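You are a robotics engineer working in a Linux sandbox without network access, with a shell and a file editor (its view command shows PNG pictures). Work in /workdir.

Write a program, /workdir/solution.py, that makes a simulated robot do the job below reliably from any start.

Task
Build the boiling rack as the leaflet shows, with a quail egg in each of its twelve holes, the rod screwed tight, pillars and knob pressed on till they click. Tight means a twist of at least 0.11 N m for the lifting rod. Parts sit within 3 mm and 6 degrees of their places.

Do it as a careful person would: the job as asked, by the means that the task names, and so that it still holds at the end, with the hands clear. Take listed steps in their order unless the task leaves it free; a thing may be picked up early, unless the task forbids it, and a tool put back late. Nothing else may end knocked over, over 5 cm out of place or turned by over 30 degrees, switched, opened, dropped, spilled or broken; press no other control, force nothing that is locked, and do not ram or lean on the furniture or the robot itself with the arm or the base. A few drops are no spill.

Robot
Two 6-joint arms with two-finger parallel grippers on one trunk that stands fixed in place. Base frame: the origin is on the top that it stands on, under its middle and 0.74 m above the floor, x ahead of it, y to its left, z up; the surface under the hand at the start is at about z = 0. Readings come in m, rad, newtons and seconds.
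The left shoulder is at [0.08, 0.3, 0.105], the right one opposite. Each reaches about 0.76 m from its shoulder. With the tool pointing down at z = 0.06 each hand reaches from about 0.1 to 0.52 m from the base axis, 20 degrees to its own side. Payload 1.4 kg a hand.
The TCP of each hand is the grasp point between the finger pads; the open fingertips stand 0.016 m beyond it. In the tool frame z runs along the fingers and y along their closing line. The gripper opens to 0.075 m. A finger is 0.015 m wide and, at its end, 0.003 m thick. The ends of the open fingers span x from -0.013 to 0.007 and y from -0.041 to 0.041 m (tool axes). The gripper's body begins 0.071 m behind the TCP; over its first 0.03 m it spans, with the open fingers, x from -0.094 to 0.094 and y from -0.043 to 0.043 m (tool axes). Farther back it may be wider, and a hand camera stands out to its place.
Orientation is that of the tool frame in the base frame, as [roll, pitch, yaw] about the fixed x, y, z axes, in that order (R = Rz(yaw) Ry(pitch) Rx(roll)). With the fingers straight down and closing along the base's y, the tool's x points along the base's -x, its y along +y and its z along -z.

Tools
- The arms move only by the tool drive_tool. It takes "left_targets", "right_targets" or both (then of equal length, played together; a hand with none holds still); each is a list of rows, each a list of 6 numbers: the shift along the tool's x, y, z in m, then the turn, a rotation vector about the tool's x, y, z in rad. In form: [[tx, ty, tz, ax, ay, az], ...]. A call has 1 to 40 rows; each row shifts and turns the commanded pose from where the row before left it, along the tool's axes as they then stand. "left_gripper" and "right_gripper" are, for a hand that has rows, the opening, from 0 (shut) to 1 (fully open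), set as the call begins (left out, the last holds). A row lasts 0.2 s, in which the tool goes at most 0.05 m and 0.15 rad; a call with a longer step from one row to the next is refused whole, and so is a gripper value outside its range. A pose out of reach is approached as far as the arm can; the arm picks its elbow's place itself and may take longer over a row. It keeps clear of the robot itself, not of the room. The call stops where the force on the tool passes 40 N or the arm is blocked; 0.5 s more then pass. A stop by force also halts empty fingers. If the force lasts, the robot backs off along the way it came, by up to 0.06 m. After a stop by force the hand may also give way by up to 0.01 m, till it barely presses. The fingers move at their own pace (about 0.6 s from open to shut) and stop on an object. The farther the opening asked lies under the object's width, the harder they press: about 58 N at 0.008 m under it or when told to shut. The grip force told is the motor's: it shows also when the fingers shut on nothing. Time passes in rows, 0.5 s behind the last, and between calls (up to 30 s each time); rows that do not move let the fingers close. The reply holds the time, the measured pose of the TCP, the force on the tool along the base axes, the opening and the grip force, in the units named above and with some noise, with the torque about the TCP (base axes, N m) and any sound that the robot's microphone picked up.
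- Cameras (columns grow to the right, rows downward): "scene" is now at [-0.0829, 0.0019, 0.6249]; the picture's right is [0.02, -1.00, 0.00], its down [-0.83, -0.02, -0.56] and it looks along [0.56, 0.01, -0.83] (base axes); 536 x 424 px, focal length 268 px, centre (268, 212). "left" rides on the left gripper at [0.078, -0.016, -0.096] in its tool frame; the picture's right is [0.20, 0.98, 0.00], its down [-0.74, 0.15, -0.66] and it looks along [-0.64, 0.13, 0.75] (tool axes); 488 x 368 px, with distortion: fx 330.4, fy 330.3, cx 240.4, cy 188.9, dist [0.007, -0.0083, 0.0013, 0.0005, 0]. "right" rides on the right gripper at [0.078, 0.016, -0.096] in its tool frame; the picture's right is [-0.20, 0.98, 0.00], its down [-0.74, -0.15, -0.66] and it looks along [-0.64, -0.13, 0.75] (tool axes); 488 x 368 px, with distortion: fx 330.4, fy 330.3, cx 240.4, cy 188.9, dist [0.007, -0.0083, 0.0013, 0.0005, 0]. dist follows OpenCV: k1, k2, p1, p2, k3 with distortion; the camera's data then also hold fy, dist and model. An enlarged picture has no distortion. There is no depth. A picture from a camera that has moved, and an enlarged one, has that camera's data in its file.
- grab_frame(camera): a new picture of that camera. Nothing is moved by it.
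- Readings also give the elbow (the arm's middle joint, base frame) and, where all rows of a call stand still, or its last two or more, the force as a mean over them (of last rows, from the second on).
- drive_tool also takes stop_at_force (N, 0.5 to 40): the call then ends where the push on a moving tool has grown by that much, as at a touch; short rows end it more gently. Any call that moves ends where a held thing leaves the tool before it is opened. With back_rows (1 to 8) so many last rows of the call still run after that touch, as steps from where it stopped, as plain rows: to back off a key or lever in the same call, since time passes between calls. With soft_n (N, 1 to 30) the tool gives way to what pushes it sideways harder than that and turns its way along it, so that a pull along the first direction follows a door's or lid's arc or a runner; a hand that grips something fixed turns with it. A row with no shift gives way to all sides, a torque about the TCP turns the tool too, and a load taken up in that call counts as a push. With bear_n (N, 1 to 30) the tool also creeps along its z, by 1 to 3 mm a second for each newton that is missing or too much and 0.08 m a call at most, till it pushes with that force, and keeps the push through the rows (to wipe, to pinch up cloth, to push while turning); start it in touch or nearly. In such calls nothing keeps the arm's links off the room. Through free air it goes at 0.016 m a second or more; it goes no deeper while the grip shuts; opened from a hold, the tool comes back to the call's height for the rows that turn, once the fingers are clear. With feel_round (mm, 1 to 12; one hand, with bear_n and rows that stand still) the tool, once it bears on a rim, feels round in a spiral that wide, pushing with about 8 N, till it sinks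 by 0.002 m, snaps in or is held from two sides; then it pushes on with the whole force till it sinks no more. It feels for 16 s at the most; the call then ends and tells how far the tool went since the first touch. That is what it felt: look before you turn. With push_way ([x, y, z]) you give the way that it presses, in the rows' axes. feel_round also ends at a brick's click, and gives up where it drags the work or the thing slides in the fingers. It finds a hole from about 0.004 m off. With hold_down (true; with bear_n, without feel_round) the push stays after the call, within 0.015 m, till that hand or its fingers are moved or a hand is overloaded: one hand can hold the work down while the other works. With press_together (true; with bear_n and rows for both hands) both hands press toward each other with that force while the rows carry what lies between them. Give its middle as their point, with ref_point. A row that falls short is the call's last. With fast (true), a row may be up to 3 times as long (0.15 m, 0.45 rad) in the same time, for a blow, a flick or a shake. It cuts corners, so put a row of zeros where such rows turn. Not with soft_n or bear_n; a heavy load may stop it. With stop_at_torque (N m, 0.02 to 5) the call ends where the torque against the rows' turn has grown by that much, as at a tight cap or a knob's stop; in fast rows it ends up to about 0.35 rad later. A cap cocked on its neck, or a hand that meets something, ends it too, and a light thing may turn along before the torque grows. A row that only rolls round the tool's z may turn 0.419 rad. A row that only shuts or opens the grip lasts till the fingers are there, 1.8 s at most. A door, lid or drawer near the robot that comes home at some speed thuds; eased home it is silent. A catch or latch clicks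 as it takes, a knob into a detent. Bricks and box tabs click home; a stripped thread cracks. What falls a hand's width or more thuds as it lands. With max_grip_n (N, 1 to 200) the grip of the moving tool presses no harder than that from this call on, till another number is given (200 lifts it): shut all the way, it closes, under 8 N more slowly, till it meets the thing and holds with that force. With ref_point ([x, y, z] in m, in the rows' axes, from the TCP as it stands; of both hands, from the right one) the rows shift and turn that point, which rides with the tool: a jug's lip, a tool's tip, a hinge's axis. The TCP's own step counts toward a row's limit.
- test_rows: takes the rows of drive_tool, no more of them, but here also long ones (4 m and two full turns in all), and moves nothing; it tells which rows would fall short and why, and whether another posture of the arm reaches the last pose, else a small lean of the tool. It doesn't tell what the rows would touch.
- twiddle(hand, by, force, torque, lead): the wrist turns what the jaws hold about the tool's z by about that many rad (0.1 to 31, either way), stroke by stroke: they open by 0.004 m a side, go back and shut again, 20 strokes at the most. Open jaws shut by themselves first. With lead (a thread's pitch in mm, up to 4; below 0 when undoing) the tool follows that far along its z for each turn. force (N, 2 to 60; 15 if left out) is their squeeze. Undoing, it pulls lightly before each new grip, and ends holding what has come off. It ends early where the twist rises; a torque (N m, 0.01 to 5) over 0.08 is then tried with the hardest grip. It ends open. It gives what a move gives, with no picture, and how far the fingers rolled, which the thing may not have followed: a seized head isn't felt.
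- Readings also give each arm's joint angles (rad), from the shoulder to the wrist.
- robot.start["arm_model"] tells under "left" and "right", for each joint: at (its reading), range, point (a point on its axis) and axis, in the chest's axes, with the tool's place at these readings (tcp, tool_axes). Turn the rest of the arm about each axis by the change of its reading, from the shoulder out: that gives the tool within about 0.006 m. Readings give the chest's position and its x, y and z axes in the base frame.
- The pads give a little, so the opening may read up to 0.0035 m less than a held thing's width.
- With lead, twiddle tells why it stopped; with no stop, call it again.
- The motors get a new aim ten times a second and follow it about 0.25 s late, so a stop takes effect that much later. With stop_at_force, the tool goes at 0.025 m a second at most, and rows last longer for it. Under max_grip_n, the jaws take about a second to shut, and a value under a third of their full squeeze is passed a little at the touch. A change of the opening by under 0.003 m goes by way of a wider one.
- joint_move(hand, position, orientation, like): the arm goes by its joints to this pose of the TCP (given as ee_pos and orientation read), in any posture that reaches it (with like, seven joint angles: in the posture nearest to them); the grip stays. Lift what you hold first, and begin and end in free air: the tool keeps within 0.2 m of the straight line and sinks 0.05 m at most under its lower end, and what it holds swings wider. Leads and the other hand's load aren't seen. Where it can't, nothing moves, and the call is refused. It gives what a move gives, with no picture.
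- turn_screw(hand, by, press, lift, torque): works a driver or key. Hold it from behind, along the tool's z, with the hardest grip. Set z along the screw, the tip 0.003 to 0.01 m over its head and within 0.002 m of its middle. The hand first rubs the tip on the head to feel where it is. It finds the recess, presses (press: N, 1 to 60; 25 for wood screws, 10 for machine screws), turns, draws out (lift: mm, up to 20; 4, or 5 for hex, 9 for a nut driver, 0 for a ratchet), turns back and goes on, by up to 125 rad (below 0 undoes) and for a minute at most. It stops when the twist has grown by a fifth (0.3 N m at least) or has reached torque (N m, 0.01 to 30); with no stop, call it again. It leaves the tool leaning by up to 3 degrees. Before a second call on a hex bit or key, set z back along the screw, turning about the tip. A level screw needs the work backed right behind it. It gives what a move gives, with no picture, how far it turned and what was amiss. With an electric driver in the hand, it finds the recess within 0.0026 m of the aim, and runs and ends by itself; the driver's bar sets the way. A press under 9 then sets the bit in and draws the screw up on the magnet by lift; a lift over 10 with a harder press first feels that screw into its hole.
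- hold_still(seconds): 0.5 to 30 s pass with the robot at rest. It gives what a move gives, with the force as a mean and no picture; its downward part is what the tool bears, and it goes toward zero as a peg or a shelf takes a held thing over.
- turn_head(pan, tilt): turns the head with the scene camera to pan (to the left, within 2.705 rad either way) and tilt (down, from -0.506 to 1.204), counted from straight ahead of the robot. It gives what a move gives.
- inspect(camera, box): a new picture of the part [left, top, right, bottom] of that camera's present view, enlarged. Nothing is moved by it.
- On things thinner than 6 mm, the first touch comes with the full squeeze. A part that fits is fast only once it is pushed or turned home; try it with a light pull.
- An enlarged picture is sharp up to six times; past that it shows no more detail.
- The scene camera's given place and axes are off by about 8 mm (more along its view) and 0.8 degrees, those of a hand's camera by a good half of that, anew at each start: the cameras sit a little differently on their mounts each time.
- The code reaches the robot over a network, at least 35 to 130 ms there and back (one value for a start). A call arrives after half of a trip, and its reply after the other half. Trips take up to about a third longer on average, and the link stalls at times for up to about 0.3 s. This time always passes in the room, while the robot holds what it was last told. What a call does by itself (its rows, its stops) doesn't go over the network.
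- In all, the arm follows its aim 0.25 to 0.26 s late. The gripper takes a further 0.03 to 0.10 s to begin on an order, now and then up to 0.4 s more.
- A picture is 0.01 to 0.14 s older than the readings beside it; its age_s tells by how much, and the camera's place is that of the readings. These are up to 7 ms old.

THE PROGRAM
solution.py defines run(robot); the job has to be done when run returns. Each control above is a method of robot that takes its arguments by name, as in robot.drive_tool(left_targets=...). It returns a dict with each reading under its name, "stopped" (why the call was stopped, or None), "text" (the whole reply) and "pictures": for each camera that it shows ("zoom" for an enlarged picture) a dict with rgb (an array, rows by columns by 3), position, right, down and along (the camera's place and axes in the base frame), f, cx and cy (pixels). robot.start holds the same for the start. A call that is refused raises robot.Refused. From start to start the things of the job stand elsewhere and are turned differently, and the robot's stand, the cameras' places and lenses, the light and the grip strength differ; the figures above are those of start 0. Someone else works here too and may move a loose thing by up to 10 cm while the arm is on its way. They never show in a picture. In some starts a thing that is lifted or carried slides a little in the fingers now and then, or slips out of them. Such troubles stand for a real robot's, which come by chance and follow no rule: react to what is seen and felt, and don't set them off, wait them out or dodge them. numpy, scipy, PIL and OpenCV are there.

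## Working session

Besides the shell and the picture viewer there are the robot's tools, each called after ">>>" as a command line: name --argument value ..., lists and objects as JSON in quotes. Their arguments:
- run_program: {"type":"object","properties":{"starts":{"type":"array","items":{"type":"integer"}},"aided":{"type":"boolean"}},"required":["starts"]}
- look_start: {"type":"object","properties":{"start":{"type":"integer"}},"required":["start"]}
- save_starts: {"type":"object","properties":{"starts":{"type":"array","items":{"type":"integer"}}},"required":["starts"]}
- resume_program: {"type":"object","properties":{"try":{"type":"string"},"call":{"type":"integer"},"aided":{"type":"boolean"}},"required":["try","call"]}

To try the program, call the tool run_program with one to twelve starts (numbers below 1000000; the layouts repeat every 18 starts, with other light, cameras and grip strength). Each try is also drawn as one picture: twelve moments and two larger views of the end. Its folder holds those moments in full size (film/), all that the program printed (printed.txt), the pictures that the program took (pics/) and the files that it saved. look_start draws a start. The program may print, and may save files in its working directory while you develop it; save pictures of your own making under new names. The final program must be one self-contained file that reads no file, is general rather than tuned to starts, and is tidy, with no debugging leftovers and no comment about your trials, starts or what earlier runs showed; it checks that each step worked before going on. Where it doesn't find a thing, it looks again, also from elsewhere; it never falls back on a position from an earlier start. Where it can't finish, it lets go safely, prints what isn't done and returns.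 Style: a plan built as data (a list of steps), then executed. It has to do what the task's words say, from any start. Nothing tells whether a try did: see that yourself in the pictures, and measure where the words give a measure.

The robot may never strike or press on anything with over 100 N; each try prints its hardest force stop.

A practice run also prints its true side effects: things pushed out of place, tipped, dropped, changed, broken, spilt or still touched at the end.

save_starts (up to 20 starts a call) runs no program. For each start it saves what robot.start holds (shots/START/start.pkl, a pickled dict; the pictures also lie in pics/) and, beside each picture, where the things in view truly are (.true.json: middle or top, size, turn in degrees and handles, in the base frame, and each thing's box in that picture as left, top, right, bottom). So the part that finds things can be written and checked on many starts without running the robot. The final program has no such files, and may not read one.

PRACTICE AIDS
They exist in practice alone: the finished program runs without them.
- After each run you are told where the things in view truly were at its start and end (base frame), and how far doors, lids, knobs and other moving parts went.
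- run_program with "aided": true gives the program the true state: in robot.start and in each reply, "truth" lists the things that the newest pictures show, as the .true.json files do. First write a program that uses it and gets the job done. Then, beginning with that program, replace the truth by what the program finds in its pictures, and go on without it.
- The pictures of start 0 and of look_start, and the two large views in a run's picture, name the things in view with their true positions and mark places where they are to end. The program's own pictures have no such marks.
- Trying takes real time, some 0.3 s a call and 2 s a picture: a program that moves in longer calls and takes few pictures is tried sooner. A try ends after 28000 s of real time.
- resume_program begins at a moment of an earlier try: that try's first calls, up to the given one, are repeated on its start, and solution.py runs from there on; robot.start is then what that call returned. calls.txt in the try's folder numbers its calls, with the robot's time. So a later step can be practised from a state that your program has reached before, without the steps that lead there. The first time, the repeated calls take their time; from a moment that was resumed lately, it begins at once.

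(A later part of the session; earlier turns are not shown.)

>>> run_program --starts '[260,261,262,263,264,265,266,267,268,269,270,271]'

```text
start 260: the program ran to its end; ended at 1285 s after 875 calls; force stops 0; side effects: none; picture: runs/030_start260/film.png
truly, at the start (base frame, m): egg rack base middle [0.216, 0.052, 0.016], turned 87.0 degrees; upper egg tier middle [0.439, 0.266, 0.01], turned 2.0 degrees; fresh quail egg middle [0.153, 0.287, 0.023], turned 161.0 degrees; fresh quail egg middle [0.194, 0.315, 0.023], turned 173.0 degrees; fresh quail egg middle [0.182, 0.245, 0.023], turned 84.0 degrees; fresh quail egg middle [0.223, 0.274, 0.023], turned -143.0 degrees; fresh quail egg middle [0.21, 0.204, 0.023], turned 40.0 degrees; fresh quail egg middle [0.251, 0.233, 0.023], turned -112.0 degrees; fresh quail egg middle [0.231, -0.104, 0.023], turned 9.0 degrees; fresh quail egg middle [0.28, -0.092, 0.023], turned 15.0 degrees; fresh quail egg middle [0.243, -0.152, 0.023], turned 18.0 degrees; fresh quail egg middle [0.292, -0.141, 0.023], turned 124.0 degrees; fresh quail egg middle [0.254, -0.201, 0.023], turned -127.0 degrees; fresh quail egg middle [0.303, -0.19, 0.023], turned 74.0 degrees; rack pillar middle [0.528, 0.154, 0.028], turned 71.0 degrees; rack pillar middle [0.522, -0.154, 0.028], turned 29.0 degrees
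truly, at the end (base frame, m): egg rack base middle [0.216, 0.051, 0.016], turned 81.0 degrees; upper egg tier middle [0.216, 0.051, 0.071], turned 81.0 degrees; fresh quail egg middle [0.178, 0.081, 0.073], turned -72.0 degrees; fresh quail egg middle [0.223, 0.098, 0.073], turned 114.0 degrees; fresh quail egg middle [0.171, 0.033, 0.073], turned -65.0 degrees; fresh quail egg middle [0.26, 0.068, 0.073], turned -16.0 degrees; fresh quail egg middle [0.261, 0.068, 0.024], turned -12.0 degrees; fresh quail egg middle [0.208, 0.004, 0.073], turned -47.0 degrees; fresh quail egg middle [0.209, 0.004, 0.024], turned -2.0 degrees; fresh quail egg middle [0.253, 0.021, 0.073], turned 41.0 degrees; rack pillar middle [0.149, 0.061, 0.043], turned -11.0 degrees; rack pillar middle [0.259, 0.104, 0.043], turned 67.0 degrees; rack pillar middle [0.241, -0.013, 0.043], turned 86.0 degrees; lifting rod middle [0.216, 0.051, 0.078], turned -45.0 degrees; rack knob middle [0.216, 0.051, 0.143], turned -48.0 degrees; pot support arm middle [0.285, 0.459, 0.073], turned -90.0 degrees
Done: look the table over
Done: press the three pillars onto the base
Done: stand six eggs in the base
Done: lay the upper tier on the pillars
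Done: set the rod through the hub
Done: screw the rod tight
Done: stand six eggs in the upper tier
Done: press the knob onto the rod

start 261: the program ran to its end; ended at 1068 s after 842 calls; force stops 0; side effects: none; picture: runs/030_start261/film.png
truly, at the start (base frame, m): egg rack base middle [0.226, -0.072, 0.016], turned 150.0 degrees; upper egg tier middle [0.446, 0.139, 0.01], turned 101.0 degrees; fresh quail egg middle [0.194, 0.219, 0.023], turned 107.0 degrees; fresh quail egg middle [0.241, 0.202, 0.023], turned 119.0 degrees; fresh quail egg middle [0.177, 0.172, 0.023], turned 30.0 degrees; fresh quail egg middle [0.224, 0.155, 0.023], turned 163.0 degrees; fresh quail egg middle [0.16, 0.125, 0.023], turned -15.0 degrees; fresh quail egg middle [0.207, 0.108, 0.023], turned -166.0 degrees; fresh quail egg middle [0.25, -0.215, 0.023], turned -4.0 degrees; fresh quail egg middle [0.3, -0.215, 0.023], turned 2.0 degrees; fresh quail egg middle [0.25, -0.265, 0.023], turned 5.0 degrees; fresh quail egg middle [0.3, -0.265, 0.023], turned 111.0 degrees; fresh quail egg middle [0.25, -0.315, 0.023], turned -140.0 degrees; fresh quail egg middle [0.3, -0.315, 0.023], turned 61.0 degrees; rack pillar middle [0.508, -0.091, 0.028], turned 148.0 degrees; rack pillar middle [0.393, -0.05, 0.028], turned -41.0 degrees
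truly, at the end (base frame, m): egg rack base middle [0.221, -0.073, 0.016], turned 144.0 degrees; upper egg tier middle [0.222, -0.073, 0.071], turned 25.0 degrees; fresh quail egg middle [0.217, -0.121, 0.073], turned 37.0 degrees; fresh quail egg middle [0.178, -0.093, 0.073], turned 4.0 degrees; fresh quail egg middle [0.261, -0.101, 0.073], turned -1.0 degrees; fresh quail egg middle [0.217, -0.121, 0.024], turned -176.0 degrees; fresh quail egg middle [0.183, -0.045, 0.073], turned 42.0 degrees; fresh quail egg middle [0.26, -0.101, 0.024], turned 14.0 degrees; fresh quail egg middle [0.266, -0.052, 0.073], turned 159.0 degrees; fresh quail egg middle [0.226, -0.025, 0.073], turned 6.0 degrees; rack pillar middle [0.182, -0.128, 0.043], turned -128.0 degrees; rack pillar middle [0.289, -0.08, 0.043], turned 11.0 degrees; lifting rod middle [0.221, -0.073, 0.078], turned -39.0 degrees; rack knob middle [0.221, -0.073, 0.143], turned 15.0 degrees; pot support arm middle [0.285, 0.359, 0.073], turned -90.0 degrees; pot support arm middle [0.34, 0.359, 0.073], turned -90.0 degrees
Done: look the table over
Done: press the three pillars onto the base
Done: stand six eggs in the base
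Done: lay the upper tier on the pillars
Done: set the rod through the hub
Done: screw the rod tight
Done: stand six eggs in the upper tier
Done: press the knob onto the rod

start 262: the program ran to its end; ended at 1528 s after 1182 calls; force stops 0; side effects: none; picture: runs/030_start262/film.png
truly, at the start (base frame, m): egg rack base middle [0.253, 0.033, 0.016], turned 161.0 degrees; upper egg tier middle [0.441, 0.299, 0.01], turned -99.0 degrees; fresh quail egg middle [0.248, 0.334, 0.023], turned 114.0 degrees; fresh quail egg middle [0.297, 0.322, 0.023], turned 126.0 degrees; fresh quail egg middle [0.237, 0.285, 0.023], turned 36.0 degrees; fresh quail egg middle [0.285, 0.274, 0.023], turned 169.0 degrees; fresh quail egg middle [0.225, 0.237, 0.023], turned -8.0 degrees; fresh quail egg middle [0.274, 0.225, 0.023], turned -160.0 degrees; fresh quail egg middle [0.27, -0.149, 0.023], turned -1.0 degrees; fresh quail egg middle [0.32, -0.147, 0.023], turned 4.0 degrees; fresh quail egg middle [0.272, -0.199, 0.023], turned 8.0 degrees; fresh quail egg middle [0.322, -0.197, 0.023], turned 113.0 degrees; fresh quail egg middle [0.275, -0.249, 0.023], turned -137.0 degrees; fresh quail egg middle [0.324, -0.247, 0.023], turned 64.0 degrees; rack pillar middle [0.512, -0.227, 0.028], turned 96.0 degrees; rack pillar middle [0.483, 0.04, 0.028], turned -5.0 degrees
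truly, at the end (base frame, m): egg rack base middle [0.254, 0.038, 0.016], turned 154.0 degrees; upper egg tier middle [0.254, 0.038, 0.071], turned 154.0 degrees; fresh quail egg middle [0.211, 0.059, 0.073], turned 49.0 degrees; fresh quail egg middle [0.251, 0.086, 0.073], turned -82.0 degrees; fresh quail egg middle [0.214, 0.011, 0.073], turned -104.0 degrees; fresh quail egg middle [0.297, 0.017, 0.073], turned 2.0 degrees; fresh quail egg middle [0.294, 0.065, 0.073], turned -29.0 degrees; fresh quail egg middle [0.258, -0.01, 0.073], turned 89.0 degrees; fresh quail egg middle [0.214, 0.011, 0.024], turned -6.0 degrees; rack pillar middle [0.224, -0.023, 0.043], turned 106.0 degrees; rack pillar middle [0.216, 0.094, 0.043], turned -106.0 degrees; lifting rod middle [0.254, 0.038, 0.078], turned -74.0 degrees; rack knob middle [0.254, 0.038, 0.143], turned -35.0 degrees; pot support arm middle [0.285, 0.459, 0.073], turned -90.0 degrees; pot support arm middle [0.34, 0.459, 0.073], turned -90.0 degrees; pot support arm middle [0.395, 0.459, 0.073], turned -90.0 degrees
Done: look the table over
Trouble in the step 'press the three pillars onto the base': the pillar doesn't go into its place
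Trouble in the step 'press the three pillars onto the base': the pillar doesn't go into its place
Done: press the three pillars onto the base
Done: stand six eggs in the base
Trouble in the step 'lay the upper tier on the pillars': the upper tier has slid to the fingertips
Done: lay the upper tier on the pillars
Done: set the rod through the hub
Done: screw the rod tight
Done: stand six eggs in the upper tier
Done: press the knob onto the rod

start 263: the program ran to its end; ended at 1211 s after 902 calls; force stops 0; side effects: none; picture: runs/030_start263/film.png
truly, at the start (base frame, m): egg rack base middle [0.384, -0.046, 0.016], turned -153.0 degrees; upper egg tier middle [0.452, 0.178, 0.01], turned -86.0 degrees; fresh quail egg middle [0.15, 0.157, 0.023], turned 105.0 degrees; fresh quail egg middle [0.197, 0.138, 0.023], turned 117.0 degrees; fresh quail egg middle [0.131, 0.111, 0.023], turned 27.0 degrees; fresh quail egg middle [0.178, 0.092, 0.023], turned 161.0 degrees; fresh quail egg middle [0.112, 0.064, 0.023], turned -17.0 degrees; fresh quail egg middle [0.159, 0.046, 0.023], turned -169.0 degrees; fresh quail egg middle [0.155, -0.107, 0.023], turned 11.0 degrees; fresh quail egg middle [0.203, -0.094, 0.023], turned 17.0 degrees; fresh quail egg middle [0.168, -0.155, 0.023], turned 20.0 degrees; fresh quail egg middle [0.216, -0.143, 0.023], turned 125.0 degrees; fresh quail egg middle [0.181, -0.204, 0.023], turned -125.0 degrees; fresh quail egg middle [0.229, -0.191, 0.023], turned 76.0 degrees; rack pillar middle [0.491, -0.219, 0.028], turned -40.0 degrees; rack pillar middle [0.522, -0.004, 0.028], turned -146.0 degrees
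truly, at the end (base frame, m): egg rack base middle [0.384, -0.046, 0.016], turned -159.0 degrees; upper egg tier middle [0.384, -0.046, 0.071], turned -39.0 degrees; fresh quail egg middle [0.376, -0.093, 0.073], turned 40.0 degrees; fresh quail egg middle [0.339, -0.063, 0.073], turned -38.0 degrees; fresh quail egg middle [0.421, -0.076, 0.073], turned 174.0 degrees; fresh quail egg middle [0.346, -0.015, 0.073], turned -90.0 degrees; fresh quail egg middle [0.392, 0.002, 0.024], turned -86.0 degrees; fresh quail egg middle [0.428, -0.028, 0.073], turned -18.0 degrees; fresh quail egg middle [0.34, -0.063, 0.024], turned -46.0 degrees; fresh quail egg middle [0.347, -0.016, 0.024], turned 121.0 degrees; fresh quail egg middle [0.391, 0.001, 0.073], turned 117.0 degrees; rack pillar middle [0.427, 0.007, 0.043], turned 115.0 degrees; rack pillar middle [0.317, -0.035, 0.043], turned -97.0 degrees; rack pillar middle [0.409, -0.109, 0.043], turned 134.0 degrees; lifting rod middle [0.384, -0.046, 0.078], turned -39.0 degrees; rack knob middle [0.384, -0.046, 0.143], turned -124.0 degrees
Done: look the table over
Done: press the three pillars onto the base
Done: stand six eggs in the base
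Done: lay the upper tier on the pillars
Done: set the rod through the hub
Done: screw the rod tight
Done: stand six eggs in the upper tier
Done: press the knob onto the rod

start 264: the program ran to its end; ended at 1017 s after 819 calls; force stops 0; side effects: none; picture: runs/030_start264/film.png
truly, at the start (base frame, m): egg rack base middle [0.376, 0.047, 0.016], turned -93.0 degrees; upper egg tier middle [0.443, 0.297, 0.01], turned -96.0 degrees; fresh quail egg middle [0.135, 0.161, 0.023], turned 163.0 degrees; fresh quail egg middle [0.175, 0.191, 0.023], turned 175.0 degrees; fresh quail egg middle [0.165, 0.121, 0.023], turned 86.0 degrees; fresh quail egg middle [0.205, 0.151, 0.023], turned -141.0 degrees; fresh quail egg middle [0.194, 0.081, 0.023], turned 42.0 degrees; fresh quail egg middle [0.235, 0.111, 0.023], turned -110.0 degrees; fresh quail egg middle [0.142, -0.107, 0.023], turned 13.0 degrees; fresh quail egg middle [0.19, -0.092, 0.023], turned 19.0 degrees; fresh quail egg middle [0.157, -0.155, 0.023], turned 22.0 degrees; fresh quail egg middle [0.205, -0.14, 0.023], turned 128.0 degrees; fresh quail egg middle [0.172, -0.203, 0.023], turned -123.0 degrees; fresh quail egg middle [0.219, -0.188, 0.023], turned 78.0 degrees; rack pillar middle [0.28, -0.109, 0.028], turned -89.0 degrees; rack pillar middle [0.237, -0.03, 0.028], turned 104.0 degrees
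truly, at the end (base frame, m): egg rack base middle [0.374, 0.047, 0.016], turned -100.0 degrees; upper egg tier middle [0.374, 0.047, 0.071], turned 140.0 degrees; fresh quail egg middle [0.419, 0.064, 0.073], turned 6.0 degrees; fresh quail egg middle [0.383, 0.095, 0.073], turned -155.0 degrees; fresh quail egg middle [0.337, 0.077, 0.024], turned 21.0 degrees; fresh quail egg middle [0.382, 0.094, 0.024], turned -62.0 degrees; fresh quail egg middle [0.337, 0.078, 0.073], turned -32.0 degrees; fresh quail egg middle [0.365, 0.0, 0.073], turned -56.0 degrees; fresh quail egg middle [0.411, 0.016, 0.073], turned -111.0 degrees; fresh quail egg middle [0.329, 0.031, 0.073], turned 147.0 degrees; fresh quail egg middle [0.329, 0.031, 0.024], turned -51.0 degrees; rack pillar middle [0.351, 0.111, 0.043], turned -68.0 degrees; rack pillar middle [0.441, 0.035, 0.043], turned 64.0 degrees; rack pillar middle [0.33, -0.005, 0.043], turned 83.0 degrees; lifting rod middle [0.374, 0.047, 0.078], turned -56.0 degrees; rack knob middle [0.374, 0.047, 0.143], turned -1.0 degrees
Done: look the table over
Done: press the three pillars onto the base
Done: stand six eggs in the base
Done: lay the upper tier on the pillars
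Done: set the rod through the hub
Done: screw the rod tight
Done: stand six eggs in the upper tier
Done: press the knob onto the rod

start 265: the program ran to its end; ended at 1118 s after 988 calls; force stops 0; side effects: none; picture: runs/030_start265/film.png
truly, at the start (base frame, m): egg rack base middle [0.353, -0.061, 0.016], turned -91.0 degrees; upper egg tier middle [0.445, 0.189, 0.01], turned -79.0 degrees; fresh quail egg middle [0.129, 0.153, 0.023], turned 131.0 degrees; fresh quail egg middle [0.179, 0.157, 0.023], turned 143.0 degrees; fresh quail egg middle [0.133, 0.103, 0.023], turned 54.0 degrees; fresh quail egg middle [0.183, 0.107, 0.023], turned -173.0 degrees; fresh quail egg middle [0.137, 0.053, 0.023], turned 9.0 degrees; fresh quail egg middle [0.187, 0.057, 0.023], turned -142.0 degrees; fresh quail egg middle [0.252, -0.201, 0.023], turned -8.0 degrees; fresh quail egg middle [0.302, -0.204, 0.023], turned -2.0 degrees; fresh quail egg middle [0.249, -0.251, 0.023], turned 2.0 degrees; fresh quail egg middle [0.299, -0.254, 0.023], turned 107.0 degrees; fresh quail egg middle [0.246, -0.301, 0.023], turned -143.0 degrees; fresh quail egg middle [0.296, -0.304, 0.023], turned 58.0 degrees; rack pillar middle [0.325, 0.077, 0.028], turned 54.0 degrees; rack pillar middle [0.227, -0.003, 0.028], turned 67.0 degrees
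truly, at the end (base frame, m): egg rack base middle [0.353, -0.062, 0.016], turned -94.0 degrees; upper egg tier middle [0.353, -0.062, 0.071], turned -94.0 degrees; fresh quail egg middle [0.356, -0.014, 0.024], turned 171.0 degrees; fresh quail egg middle [0.356, -0.014, 0.073], turned -1.0 degrees; fresh quail egg middle [0.31, -0.083, 0.073], turned 2.0 degrees; fresh quail egg middle [0.313, -0.036, 0.024], turned -125.0 degrees; fresh quail egg middle [0.396, -0.041, 0.024], turned 58.0 degrees; fresh quail egg middle [0.35, -0.109, 0.073], turned -85.0 degrees; fresh quail egg middle [0.31, -0.083, 0.024], turned -150.0 degrees; fresh quail egg middle [0.396, -0.04, 0.073], turned 95.0 degrees; fresh quail egg middle [0.393, -0.088, 0.073], turned 132.0 degrees; fresh quail egg middle [0.313, -0.035, 0.073], turned 156.0 degrees; rack pillar middle [0.315, -0.119, 0.043], turned 126.0 degrees; rack pillar middle [0.323, -0.001, 0.043], turned 63.0 degrees; lifting rod middle [0.353, -0.062, 0.078], turned -38.0 degrees; rack knob middle [0.353, -0.062, 0.143], turned 67.0 degrees
Done: look the table over
Done: press the three pillars onto the base
Done: stand six eggs in the base
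Done: lay the upper tier on the pillars
Done: set the rod through the hub
Done: screw the rod tight
Done: stand six eggs in the upper tier
Done: press the knob onto the rod

start 266: the program ran to its end; ended at 1615 s after 1215 calls; force stops 0; side effects: none; picture: runs/030_start266/film.png
truly, at the start (base frame, m): egg rack base middle [0.421, 0.041, 0.016], turned -92.0 degrees; upper egg tier middle [0.444, 0.223, 0.01], turned -94.0 degrees; fresh quail egg middle [0.173, 0.215, 0.023], turned 106.0 degrees; fresh quail egg middle [0.22, 0.197, 0.023], turned 118.0 degrees; fresh quail egg middle [0.155, 0.168, 0.023], turned 29.0 degrees; fresh quail egg middle [0.202, 0.15, 0.023], turned 162.0 degrees; fresh quail egg middle [0.138, 0.121, 0.023], turned -15.0 degrees; fresh quail egg middle [0.184, 0.103, 0.023], turned -167.0 degrees; fresh quail egg middle [0.242, -0.111, 0.023], turned -1.0 degrees; fresh quail egg middle [0.292, -0.108, 0.023], turned 5.0 degrees; fresh quail egg middle [0.245, -0.161, 0.023], turned 9.0 degrees; fresh quail egg middle [0.296, -0.158, 0.023], turned 114.0 degrees; fresh quail egg middle [0.249, -0.211, 0.023], turned -136.0 degrees; fresh quail egg middle [0.298, -0.208, 0.023], turned 65.0 degrees; rack pillar middle [0.237, -0.053, 0.028], turned -25.0 degrees; rack pillar middle [0.154, -0.1, 0.028], turned 125.0 degrees
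truly, at the end (base frame, m): egg rack base middle [0.415, 0.04, 0.016], turned -100.0 degrees; upper egg tier middle [0.415, 0.04, 0.071], turned -100.0 degrees; fresh quail egg middle [0.424, 0.088, 0.073], turned -51.0 degrees; fresh quail egg middle [0.379, 0.071, 0.073], turned 27.0 degrees; fresh quail egg middle [0.461, 0.057, 0.073], turned -76.0 degrees; fresh quail egg middle [0.452, 0.009, 0.073], turned 82.0 degrees; fresh quail egg middle [0.406, -0.007, 0.024], turned -32.0 degrees; fresh quail egg middle [0.37, 0.024, 0.073], turned -28.0 degrees; fresh quail egg middle [0.37, 0.024, 0.024], turned -111.0 degrees; fresh quail egg middle [0.407, -0.007, 0.073], turned -72.0 degrees; fresh quail egg middle [0.451, 0.009, 0.024], turned 111.0 degrees; rack pillar middle [0.482, 0.028, 0.043], turned 160.0 degrees; rack pillar middle [0.371, -0.012, 0.043], turned 2.0 degrees; lifting rod middle [0.415, 0.04, 0.078], turned -43.0 degrees; rack knob middle [0.415, 0.04, 0.143], turned -61.0 degrees; pot support arm middle [0.285, 0.459, 0.073], turned -90.0 degrees
Done: look the table over
Trouble in the step 'press the three pillars onto the base': the left arm was stopped on its way
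Trouble in the step 'press the three pillars onto the base': the pillar isn't where it should be
Trouble in the step 'press the three pillars onto the base': the pillar isn't where it should be
Trouble in the step 'press the three pillars onto the base': the pillar isn't where it should be
Trouble in the step 'press the three pillars onto the base': the pillar isn't where it should be
Done: press the three pillars onto the base
Done: stand six eggs in the base
Trouble in the step 'lay the upper tier on the pillars': the left arm was stopped on its way
Done: lay the upper tier on the pillars
Done: set the rod through the hub
Done: screw the rod tight
Done: stand six eggs in the upper tier
Done: press the knob onto the rod

start 267: the program ran to its end; ended at 1051 s after 822 calls; force stops 0; side effects: none; picture: runs/030_start267/film.png
truly, at the start (base frame, m): egg rack base middle [0.302, 0.068, 0.016], turned 94.0 degrees; upper egg tier middle [0.431, 0.295, 0.01], turned -98.0 degrees; fresh quail egg middle [0.25, 0.315, 0.023], turned 119.0 degrees; fresh quail egg middle [0.299, 0.308, 0.023], turned 131.0 degrees; fresh quail egg middle [0.243, 0.265, 0.023], turned 42.0 degrees; fresh quail egg middle [0.292, 0.258, 0.023], turned 175.0 degrees; fresh quail egg middle [0.236, 0.216, 0.023], turned -3.0 degrees; fresh quail egg middle [0.286, 0.209, 0.023], turned -154.0 degrees; fresh quail egg middle [0.224, -0.102, 0.023], turned -23.0 degrees; fresh quail egg middle [0.272, -0.118, 0.023], turned -17.0 degrees; fresh quail egg middle [0.208, -0.149, 0.023], turned -13.0 degrees; fresh quail egg middle [0.256, -0.165, 0.023], turned 92.0 degrees; fresh quail egg middle [0.193, -0.197, 0.023], turned -159.0 degrees; fresh quail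 egg middle [0.24, -0.213, 0.023], turned 42.0 degrees; rack pillar middle [0.461, -0.063, 0.028], turned 145.0 degrees; rack pillar middle [0.517, -0.211, 0.028], turned -122.0 degrees
truly, at the end (base frame, m): egg rack base middle [0.3, 0.064, 0.016], turned 88.0 degrees; upper egg tier middle [0.3, 0.064, 0.071], turned -152.0 degrees; fresh quail egg middle [0.259, 0.089, 0.073], turned 47.0 degrees; fresh quail egg middle [0.301, 0.112, 0.073], turned -151.0 degrees; fresh quail egg middle [0.341, 0.039, 0.073], turned 132.0 degrees; fresh quail egg middle [0.342, 0.086, 0.024], turned 104.0 degrees; fresh quail egg middle [0.342, 0.086, 0.073], turned 40.0 degrees; fresh quail egg middle [0.298, 0.016, 0.024], turned 179.0 degrees; fresh quail egg middle [0.299, 0.016, 0.073], turned 167.0 degrees; fresh quail egg middle [0.257, 0.041, 0.073], turned 6.0 degrees; rack pillar middle [0.336, 0.121, 0.043], turned 174.0 degrees; rack pillar middle [0.232, 0.066, 0.043], turned -79.0 degrees; rack pillar middle [0.331, 0.004, 0.043], turned 153.0 degrees; lifting rod middle [0.3, 0.064, 0.078], turned -19.0 degrees; rack knob middle [0.3, 0.064, 0.143], turned 8.0 degrees; pot support arm middle [0.285, 0.459, 0.073], turned -90.0 degrees
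Done: look the table over
Done: press the three pillars onto the base
Done: stand six eggs in the base
Trouble in the step 'lay the upper tier on the pillars': the upper tier isn't where it should be
Done: lay the upper tier on the pillars
Done: set the rod through the hub
Done: screw the rod tight
Done: stand six eggs in the upper tier
Done: press the knob onto the rod

start 268: the program ran to its end; ended at 713 s after 697 calls; force stops 0; side effects: er pillar is still touched; picture: runs/030_start268/film.png
truly, at the start (base frame, m): egg rack base middle [0.17, 0.012, 0.016], turned -90.0 degrees; upper egg tier middle [0.434, 0.306, 0.01], turned -96.0 degrees; fresh quail egg middle [0.248, 0.265, 0.023], turned 113.0 degrees; fresh quail egg middle [0.296, 0.253, 0.023], turned 125.0 degrees; fresh quail egg middle [0.236, 0.216, 0.023], turned 35.0 degrees; fresh quail egg middle [0.284, 0.204, 0.023], turned 169.0 degrees; fresh quail egg middle [0.224, 0.168, 0.023], turned -9.0 degrees; fresh quail egg middle [0.272, 0.156, 0.023], turned -160.0 degrees; fresh quail egg middle [0.303, -0.163, 0.023], turned -2.0 degrees; fresh quail egg middle [0.353, -0.161, 0.023], turned 4.0 degrees; fresh quail egg middle [0.304, -0.213, 0.023], turned 7.0 degrees; fresh quail egg middle [0.355, -0.211, 0.023], turned 112.0 degrees; fresh quail egg middle [0.306, -0.263, 0.023], turned -138.0 degrees; fresh quail egg middle [0.356, -0.261, 0.023], turned 63.0 degrees; rack pillar middle [0.191, -0.107, 0.028], turned 55.0 degrees; rack pillar middle [0.373, -0.017, 0.028], turned 24.0 degrees
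truly, at the end (base frame, m): egg rack base middle [0.164, -0.001, 0.016], turned -76.0 degrees; upper egg tier middle [0.516, 0.308, 0.01], turned -97.0 degrees; fresh quail egg middle [0.248, 0.265, 0.023], turned 113.0 degrees; fresh quail egg middle [0.296, 0.253, 0.023], turned 125.0 degrees; fresh quail egg middle [0.236, 0.216, 0.023], turned 35.0 degrees; fresh quail egg middle [0.284, 0.204, 0.023], turned 169.0 degrees; fresh quail egg middle [0.224, 0.168, 0.023], turned -9.0 degrees; fresh quail egg middle [0.272, 0.156, 0.023], turned -160.0 degrees; fresh quail egg middle [0.303, -0.163, 0.023], turned -2.0 degrees; fresh quail egg middle [0.353, -0.161, 0.023], turned 4.0 degrees; fresh quail egg middle [0.304, -0.213, 0.023], turned 7.0 degrees; fresh quail egg middle [0.355, -0.211, 0.023], turned 112.0 degrees; fresh quail egg middle [0.306, -0.263, 0.023], turned -138.0 degrees; fresh quail egg middle [0.356, -0.261, 0.023], turned 63.0 degrees; rack pillar middle [0.23, 0.015, 0.043], turned 68.0 degrees; rack pillar middle [0.146, -0.066, 0.043], turned 68.0 degrees
Done: look the table over
Trouble in the step 'press the three pillars onto the base': the pillar can't be lined up
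Trouble in the step 'press the three pillars onto the base': the pillar can't be lined up
Trouble in the step 'press the three pillars onto the base': the pillar can't be lined up
Trouble in the step 'press the three pillars onto the base': the pillar can't be lined up
Trouble in the step 'press the three pillars onto the base': the pillar can't be lined up
Trouble in the step 'press the three pillars onto the base': the pillar doesn't click
The hands aren't clear: the pillar isn't where it should be
Not done: press the three pillars onto the base
Not done: stand six eggs in the base
Not done: lay the upper tier on the pillars
Not done: set the rod through the hub
Not done: screw the rod tight
Not done: stand six eggs in the upper tier
Not done: press the knob onto the rod

start 269: the program ran to its end; ended at 1139 s after 848 calls; force stops 0; side effects: none; picture: runs/030_start269/film.png
truly, at the start (base frame, m): egg rack base middle [0.339, -0.051, 0.016], turned -157.0 degrees; upper egg tier middle [0.425, 0.152, 0.01], turned -90.0 degrees; fresh quail egg middle [0.249, 0.21, 0.023], turned 109.0 degrees; fresh quail egg middle [0.297, 0.195, 0.023], turned 121.0 degrees; fresh quail egg middle [0.234, 0.162, 0.023], turned 31.0 degrees; fresh quail egg middle [0.281, 0.147, 0.023], turned 165.0 degrees; fresh quail egg middle [0.218, 0.115, 0.023], turned -13.0 degrees; fresh quail egg middle [0.266, 0.1, 0.023], turned -164.0 degrees; fresh quail egg middle [0.255, -0.216, 0.023], turned -5.0 degrees; fresh quail egg middle [0.305, -0.217, 0.023], turned 1.0 degrees; fresh quail egg middle [0.255, -0.266, 0.023], turned 5.0 degrees; fresh quail egg middle [0.305, -0.267, 0.023], turned 110.0 degrees; fresh quail egg middle [0.255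, -0.316, 0.023], turned -140.0 degrees; fresh quail egg middle [0.304, -0.317, 0.023], turned 61.0 degrees; rack pillar middle [0.359, -0.414, 0.028], turned -74.0 degrees; rack pillar middle [0.359, -0.292, 0.028], turned 63.0 degrees
truly, at the end (base frame, m): egg rack base middle [0.337, -0.051, 0.016], turned -162.0 degrees; upper egg tier middle [0.337, -0.051, 0.071], turned -162.0 degrees; fresh quail egg middle [0.291, -0.066, 0.073], turned 5.0 degrees; fresh quail egg middle [0.327, -0.098, 0.073], turned -40.0 degrees; fresh quail egg middle [0.382, -0.036, 0.073], turned 63.0 degrees; fresh quail egg middle [0.346, -0.004, 0.073], turned -41.0 degrees; fresh quail egg middle [0.373, -0.082, 0.073], turned -102.0 degrees; fresh quail egg middle [0.301, -0.019, 0.073], turned 158.0 degrees; rack pillar middle [0.271, -0.036, 0.043], turned -11.0 degrees; rack pillar middle [0.358, -0.116, 0.043], turned 96.0 degrees; lifting rod middle [0.337, -0.051, 0.078], turned -59.0 degrees; rack knob middle [0.337, -0.051, 0.143], turned 102.0 degrees; pot support arm middle [0.285, 0.359, 0.073], turned -90.0 degrees; pot support arm middle [0.34, 0.359, 0.073], turned -90.0 degrees; pot support arm middle [0.395, 0.359, 0.073], turned -90.0 degrees; arm holder middle [0.34, 0.355, 0.026], turned -90.0 degrees
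Done: look the table over
Done: press the three pillars onto the base
Done: stand six eggs in the base
Done: lay the upper tier on the pillars
Done: set the rod through the hub
Done: screw the rod tight
Done: stand six eggs in the upper tier
Done: press the knob onto the rod

start 270: the program ran to its end; ended at 1034 s after 789 calls; force stops 0; side effects: none; picture: runs/030_start270/film.png
truly, at the start (base frame, m): egg rack base middle [0.277, 0.055, 0.016], turned -95.0 degrees; upper egg tier middle [0.396, 0.265, 0.01], turned 102.0 degrees; fresh quail egg middle [0.164, 0.29, 0.023], turned 133.0 degrees; fresh quail egg middle [0.213, 0.296, 0.023], turned 145.0 degrees; fresh quail egg middle [0.169, 0.24, 0.023], turned 56.0 degrees; fresh quail egg middle [0.219, 0.246, 0.023], turned -171.0 degrees; fresh quail egg middle [0.175, 0.191, 0.023], turned 12.0 degrees; fresh quail egg middle [0.225, 0.196, 0.023], turned -140.0 degrees; fresh quail egg middle [0.138, -0.108, 0.023], turned 4.0 degrees; fresh quail egg middle [0.187, -0.101, 0.023], turned 10.0 degrees; fresh quail egg middle [0.145, -0.157, 0.023], turned 13.0 degrees; fresh quail egg middle [0.194, -0.15, 0.023], turned 119.0 degrees; fresh quail egg middle [0.152, -0.207, 0.023], turned -132.0 degrees; fresh quail egg middle [0.201, -0.2, 0.023], turned 69.0 degrees; rack pillar middle [0.478, 0.031, 0.028], turned 116.0 degrees; rack pillar middle [0.443, -0.104, 0.036], turned -7.0 degrees
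truly, at the end (base frame, m): egg rack base middle [0.276, 0.053, 0.016], turned -101.0 degrees; upper egg tier middle [0.275, 0.053, 0.071], turned -101.0 degrees; fresh quail egg middle [0.239, 0.084, 0.073], turned -95.0 degrees; fresh quail egg middle [0.285, 0.1, 0.073], turned -123.0 degrees; fresh quail egg middle [0.23, 0.037, 0.073], turned -9.0 degrees; fresh quail egg middle [0.23, 0.038, 0.024], turned 9.0 degrees; fresh quail egg middle [0.311, 0.022, 0.024], turned -11.0 degrees; fresh quail egg middle [0.311, 0.021, 0.073], turned 22.0 degrees; fresh quail egg middle [0.266, 0.006, 0.073], turned 35.0 degrees; rack pillar middle [0.254, 0.118, 0.043], turned 61.0 degrees; rack pillar middle [0.231, 0.002, 0.043], turned -78.0 degrees; lifting rod middle [0.276, 0.053, 0.078], turned -43.0 degrees; rack knob middle [0.276, 0.053, 0.143], turned 86.0 degrees; pot support arm middle [0.235, 0.459, 0.073], turned -90.0 degrees; pot support arm middle [0.29, 0.459, 0.073], turned -90.0 degrees; pot support arm middle [0.345, 0.459, 0.073], turned -90.0 degrees
Done: look the table over
Done: press the three pillars onto the base
Done: stand six eggs in the base
Done: lay the upper tier on the pillars
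Done: set the rod through the hub
Done: screw the rod tight
Done: stand six eggs in the upper tier
Done: press the knob onto the rod

start 271: the program ran to its end; ended at 2032 s after 1602 calls; force stops 0; side effects: none; picture: runs/030_start271/film.png
truly, at the start (base frame, m): egg rack base middle [0.355, -0.04, 0.016], turned -89.0 degrees; upper egg tier middle [0.433, 0.179, 0.01], turned -172.0 degrees; fresh quail egg middle [0.165, 0.205, 0.023], turned 149.0 degrees; fresh quail egg middle [0.211, 0.223, 0.023], turned 161.0 degrees; fresh quail egg middle [0.184, 0.158, 0.023], turned 71.0 degrees; fresh quail egg middle [0.23, 0.177, 0.023], turned -155.0 degrees; fresh quail egg middle [0.202, 0.112, 0.023], turned 27.0 degrees; fresh quail egg middle [0.249, 0.131, 0.023], turned -124.0 degrees; fresh quail egg middle [0.211, -0.211, 0.023], turned 6.0 degrees; fresh quail egg middle [0.26, -0.203, 0.023], turned 12.0 degrees; fresh quail egg middle [0.219, -0.261, 0.023], turned 15.0 degrees; fresh quail egg middle [0.268, -0.252, 0.023], turned 120.0 degrees; fresh quail egg middle [0.228, -0.31, 0.023], turned -130.0 degrees; fresh quail egg middle [0.277, -0.302, 0.023], turned 71.0 degrees; rack pillar middle [0.19, -0.015, 0.028], turned -57.0 degrees; rack pillar middle [0.452, -0.121, 0.007], turned -180.0 degrees
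truly, at the end (base frame, m): egg rack base middle [0.351, -0.025, 0.016], turned -72.0 degrees; upper egg tier middle [0.352, -0.025, 0.071], turned 168.0 degrees; fresh quail egg middle [0.305, -0.015, 0.073], turned 57.0 degrees; fresh quail egg middle [0.32, -0.06, 0.073], turned 24.0 degrees; fresh quail egg middle [0.384, 0.011, 0.073], turned -74.0 degrees; fresh quail egg middle [0.367, -0.07, 0.073], turned -88.0 degrees; fresh quail egg middle [0.337, 0.021, 0.073], turned 54.0 degrees; rack pillar middle [0.337, -0.092, 0.043], turned 17.0 degrees; rack pillar middle [0.301, 0.02, 0.043], turned -103.0 degrees; lifting rod middle [0.351, -0.025, 0.078], turned -57.0 degrees; rack knob middle [0.351, -0.025, 0.143], turned 138.0 degrees; pot support arm middle [0.285, 0.359, 0.073], turned -90.0 degrees; pot support arm middle [0.34, 0.359, 0.073], turned -90.0 degrees; pot support arm middle [0.395, 0.359, 0.073], turned -90.0 degrees; arm holder middle [0.34, 0.355, 0.026], turned -90.0 degrees; pulp egg holder middle [0.242, -0.254, 0.007], turned -81.0 degrees
Done: look the table over
Trouble in the step 'press the three pillars onto the base': the pillar can't be lined up
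Trouble in the step 'press the three pillars onto the base': the pillar can't be lined up
Trouble in the step 'press the three pillars onto the base': the pillar can't be lined up
Trouble in the step 'press the three pillars onto the base': the rack isn't where it was
Trouble in the step 'press the three pillars onto the base': the right arm was stopped on its way
Trouble in the step 'press the three pillars onto the base': no pillar is in sight
Trouble in the step 'press the three pillars onto the base': the hand is caught beside the pillar
Done: press the three pillars onto the base
Done: stand six eggs in the base
Done: lay the upper tier on the pillars
Done: set the rod through the hub
Done: screw the rod tight
Done: stand six eggs in the upper tier
Done: press the knob onto the rod
```

```bash
cd /workdir; head -c 1500 runs/030_start268/calls.txt; echo; sed -n '250,256p' runs/030_start268/calls.txt | cut -c1-400; ls runs/030_start268/pics | wc -l; ls runs/030_start268/pics | sed -n '300,306p'; cat tools/logwrap.py | head -70
```

```text
1 2.0 s drive_tool
2 4.0 s drive_tool
3 4.1 s grab_frame
4 4.5 s inspect
5 5.0 s inspect
6 5.5 s grab_frame
7 5.7 s inspect
8 5.8 s inspect
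9 5.9 s inspect
10 6.0 s inspect
11 6.1 s inspect
12 6.2 s inspect
13 6.2 s inspect
14 6.3 s inspect
15 6.4 s inspect
16 6.5 s inspect
17 6.6 s inspect
18 6.7 s inspect
19 8.5 s inspect
20 8.8 s inspect
21 9.2 s inspect
22 9.5 s inspect
23 9.9 s inspect
24 10.2 s inspect
25 10.6 s inspect
26 11.0 s inspect
27 11.5 s inspect
28 12.0 s inspect
29 12.4 s inspect
30 12.7 s inspect
31 14.6 s inspect
32 17.4 s inspect
33 19.3 s inspect
34 19.6 s inspect
35 20.0 s inspect
36 20.3 s inspect
37 20.7 s inspect
38 21.0 s inspect
39 21.5 s inspect
40 21.8 s inspect
41 22.1 s inspect
42 22.5 s inspect
43 22.9 s inspect
44 51.8 s inspect
45 57.9 s drive_tool
46 58.7 s drive_tool
47 58.8 s grab_frame
48 62.1 s drive_tool
49 62.9 s drive_tool
50 63.0 s grab_frame
51 66.0 s drive_tool
52 66.8 s drive_tool
53 66.9 s grab_frame
54 69.0 s drive_tool
55 69.8 s drive_tool
56 69.8 s grab_frame
57 72.9 s drive_tool
58 73.7 s drive_tool
59 73.8 s grab_frame
60 77.1 s drive_tool
61 77.9 s drive_tool
62 78.0 s grab_frame
63 80.1 s drive_tool
64 80.9 s drive_tool
65 81.0 s grab_frame
66 85.8 s drive_tool
67 86.5 s drive_tool
68 86.6 s grab_frame
69 89.6 s drive_tool
70 90.4 s drive_tool
71 90.5 s grab_frame
72 92.4 s drive_tool
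73 93.2 s drive_tool
74 93.2 s grab_frame
75 97.1 s drive_tool
76 97.2 s inspect
77 97.3 s inspect
78 104.8 s drive_tool
79 105.6 s drive_to
250 336.0 s grab_frame
251 337.1 s drive_tool
252 337.2 s grab_frame
253 339.5 s drive_tool
254 339.6 s grab_frame
255 340.7 s drive_tool
256 340.8 s grab_frame
846
310_zoom.png
311_zoom.json
311_zoom.png
312_zoom.json
312_zoom.png
313_zoom.json
313_zoom.png


# ---- development only
import pickle as _pickle, time as _time, traceback as _tb
np.set_printoptions(suppress=True, precision=2, linewidth=200)
class _Logged:
    def __init__(self, robot):
        self._robot, self.start, self.Refused, self.log = robot, robot.start, robot.Refused, []
        self.truth = robot.start.get("truth")
        self.log.append(("start", {}, robot.start))
    def __getattr__(self, name):
        def call(**k):
            r = getattr(self._robot, name)(**k)
            d = dict(r); d["pictures"] = {c: {a: b for a, b in p.items() if a != "rgb"} for c, p in r.get("pictures", {}).items()}
            self.log.append((name, k, d))
            self.truth = r.get("truth") or self.truth
            odd = [l for l in r["text"].split("\n") if not l.startswith(("t:", "left_", "right_", "chest", "head", "taken", "left joints allow", "right joints allow")) and "an f, cx" not in l]
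            if odd: print(f"   [{len(self.log)-1} {name}]", " | ".join(odd)[:400])
            return r
        return call
_run = run
def run(robot):
    global _R
    _R = r = _Logged(robot); t = _time.time(); c = _time.process_time()
    try:
        _run(r)
    except Exception:
        print(_tb.format_exc())
    _pickle.dump(r.log, open("log.pkl", "wb"))
    print("real", round(_time.time() - t), "cpu", round(_time.process_time() - c), "calls", len(r.log) - 1)
    print(" " * 3000)
def dbg(*a):
    print(f"  {len(_R.log)-1}:", *[round(float(x), 3) if isinstance(x, (float, np.floating)) else x for x in a])
import io as _io, base64 as _b64, zlib as _zlib
_SHAPES = {k: v for k, v in list(globals().items()) if isinstance(v, (Turned, Plate))}
_CLASSES = {k: v for k, v in list(globals().items()) if isinstance(v, type) and v.__module__ == Room.__module__}
class _P(_pickle.Pickler):
    def persistent_id(self, o):
        if isinstance(o, _Logged): return "robot"
        if isinstance(o, (Turned, Plate)): return next(k for k, v in _SHAPES.items() if v is o)
        if isinstance(o, type) and _CLASSES.get(o.__name__) is o: return o.__name__
def dbg_save(room, extra=None):
    for k in ("smooth", "blueness", "greyness", "edge_maps", "wood"): room.wide.__dict__.pop(k, None)
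    for t in room.things: t.last_seen = None
    f = _io.BytesIO(); _P(f).dump((room, extra))
    open(f"state_{len(_R.log) - 1}.bin", "wb").write(_zlib.compress(f.getvalue()))
def dbg_load(robot):
    class U(_pickle.Unpickler):
        def persistent_load(s, k): return robot if k == "robot" else globals()[k]
    room, extra = U(_io.BytesIO(_zlib.decompress(_b64.b64decode(_STATE)))).load()
    now = robot.start
    robot.start = _pickle.loads(_zlib.decompress(_b64.b64decode(_START)))
    robot.log[0] = ("start", {}, robot.start)
    for arm in room.arms:
        arm.__dict__ = {**Arm(robot, arm.name).__dict__, **arm.__dict__}
    room.__dict__ = {**Room(robot).__dict__, **room.__dict__}
    return room, extra
def dbg_truth(room, point, name=""):
    ts = [t for t in _R.truth or [] if name in t["name"]]
    if ts:
        t = min(ts, key=lambda t: norm(np.array(t["centre"]) - point))
        extra = ""
        if "fresh" in t["name"]:
            a = abs(t["tilt"] - 90) * DEG; b = np.arange(0, 40) * DEG; lean = np.hypot(a, b)
            extra = "LEAN %.0f" % (lean[np.argmin(abs(34 * np.cos(lean) + 27 * (np.sin(a) + np.sin(b)) - np.diff(t["foot_top_z"])[0] / MM))] / DEG)
        dbg("TRUTH", t["name"], t["centre"], "yaw", t["yaw"], "tilt", t.get("tilt"), t.get("foot_top_z"), extra)
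def dbg_force(arm, tag):
    dbg(tag, "F", arm.read("ft_force"), "M", arm.read("torque"), "pos", arm.T[:3, 3] / MM, "lag", between(arm.T, arm.pose_at(arm.aim)) * [1e3, 1e3, 1e3, 57.3, 57.3, 57.3], "w", arm.width / MM)
def _name(shape): return next(k for k, v in _SHAPES.items() if v is shape)
_tc, _ac, _locate, _sight = Thing.cover, Arm.cover, locate, sight_plate
```

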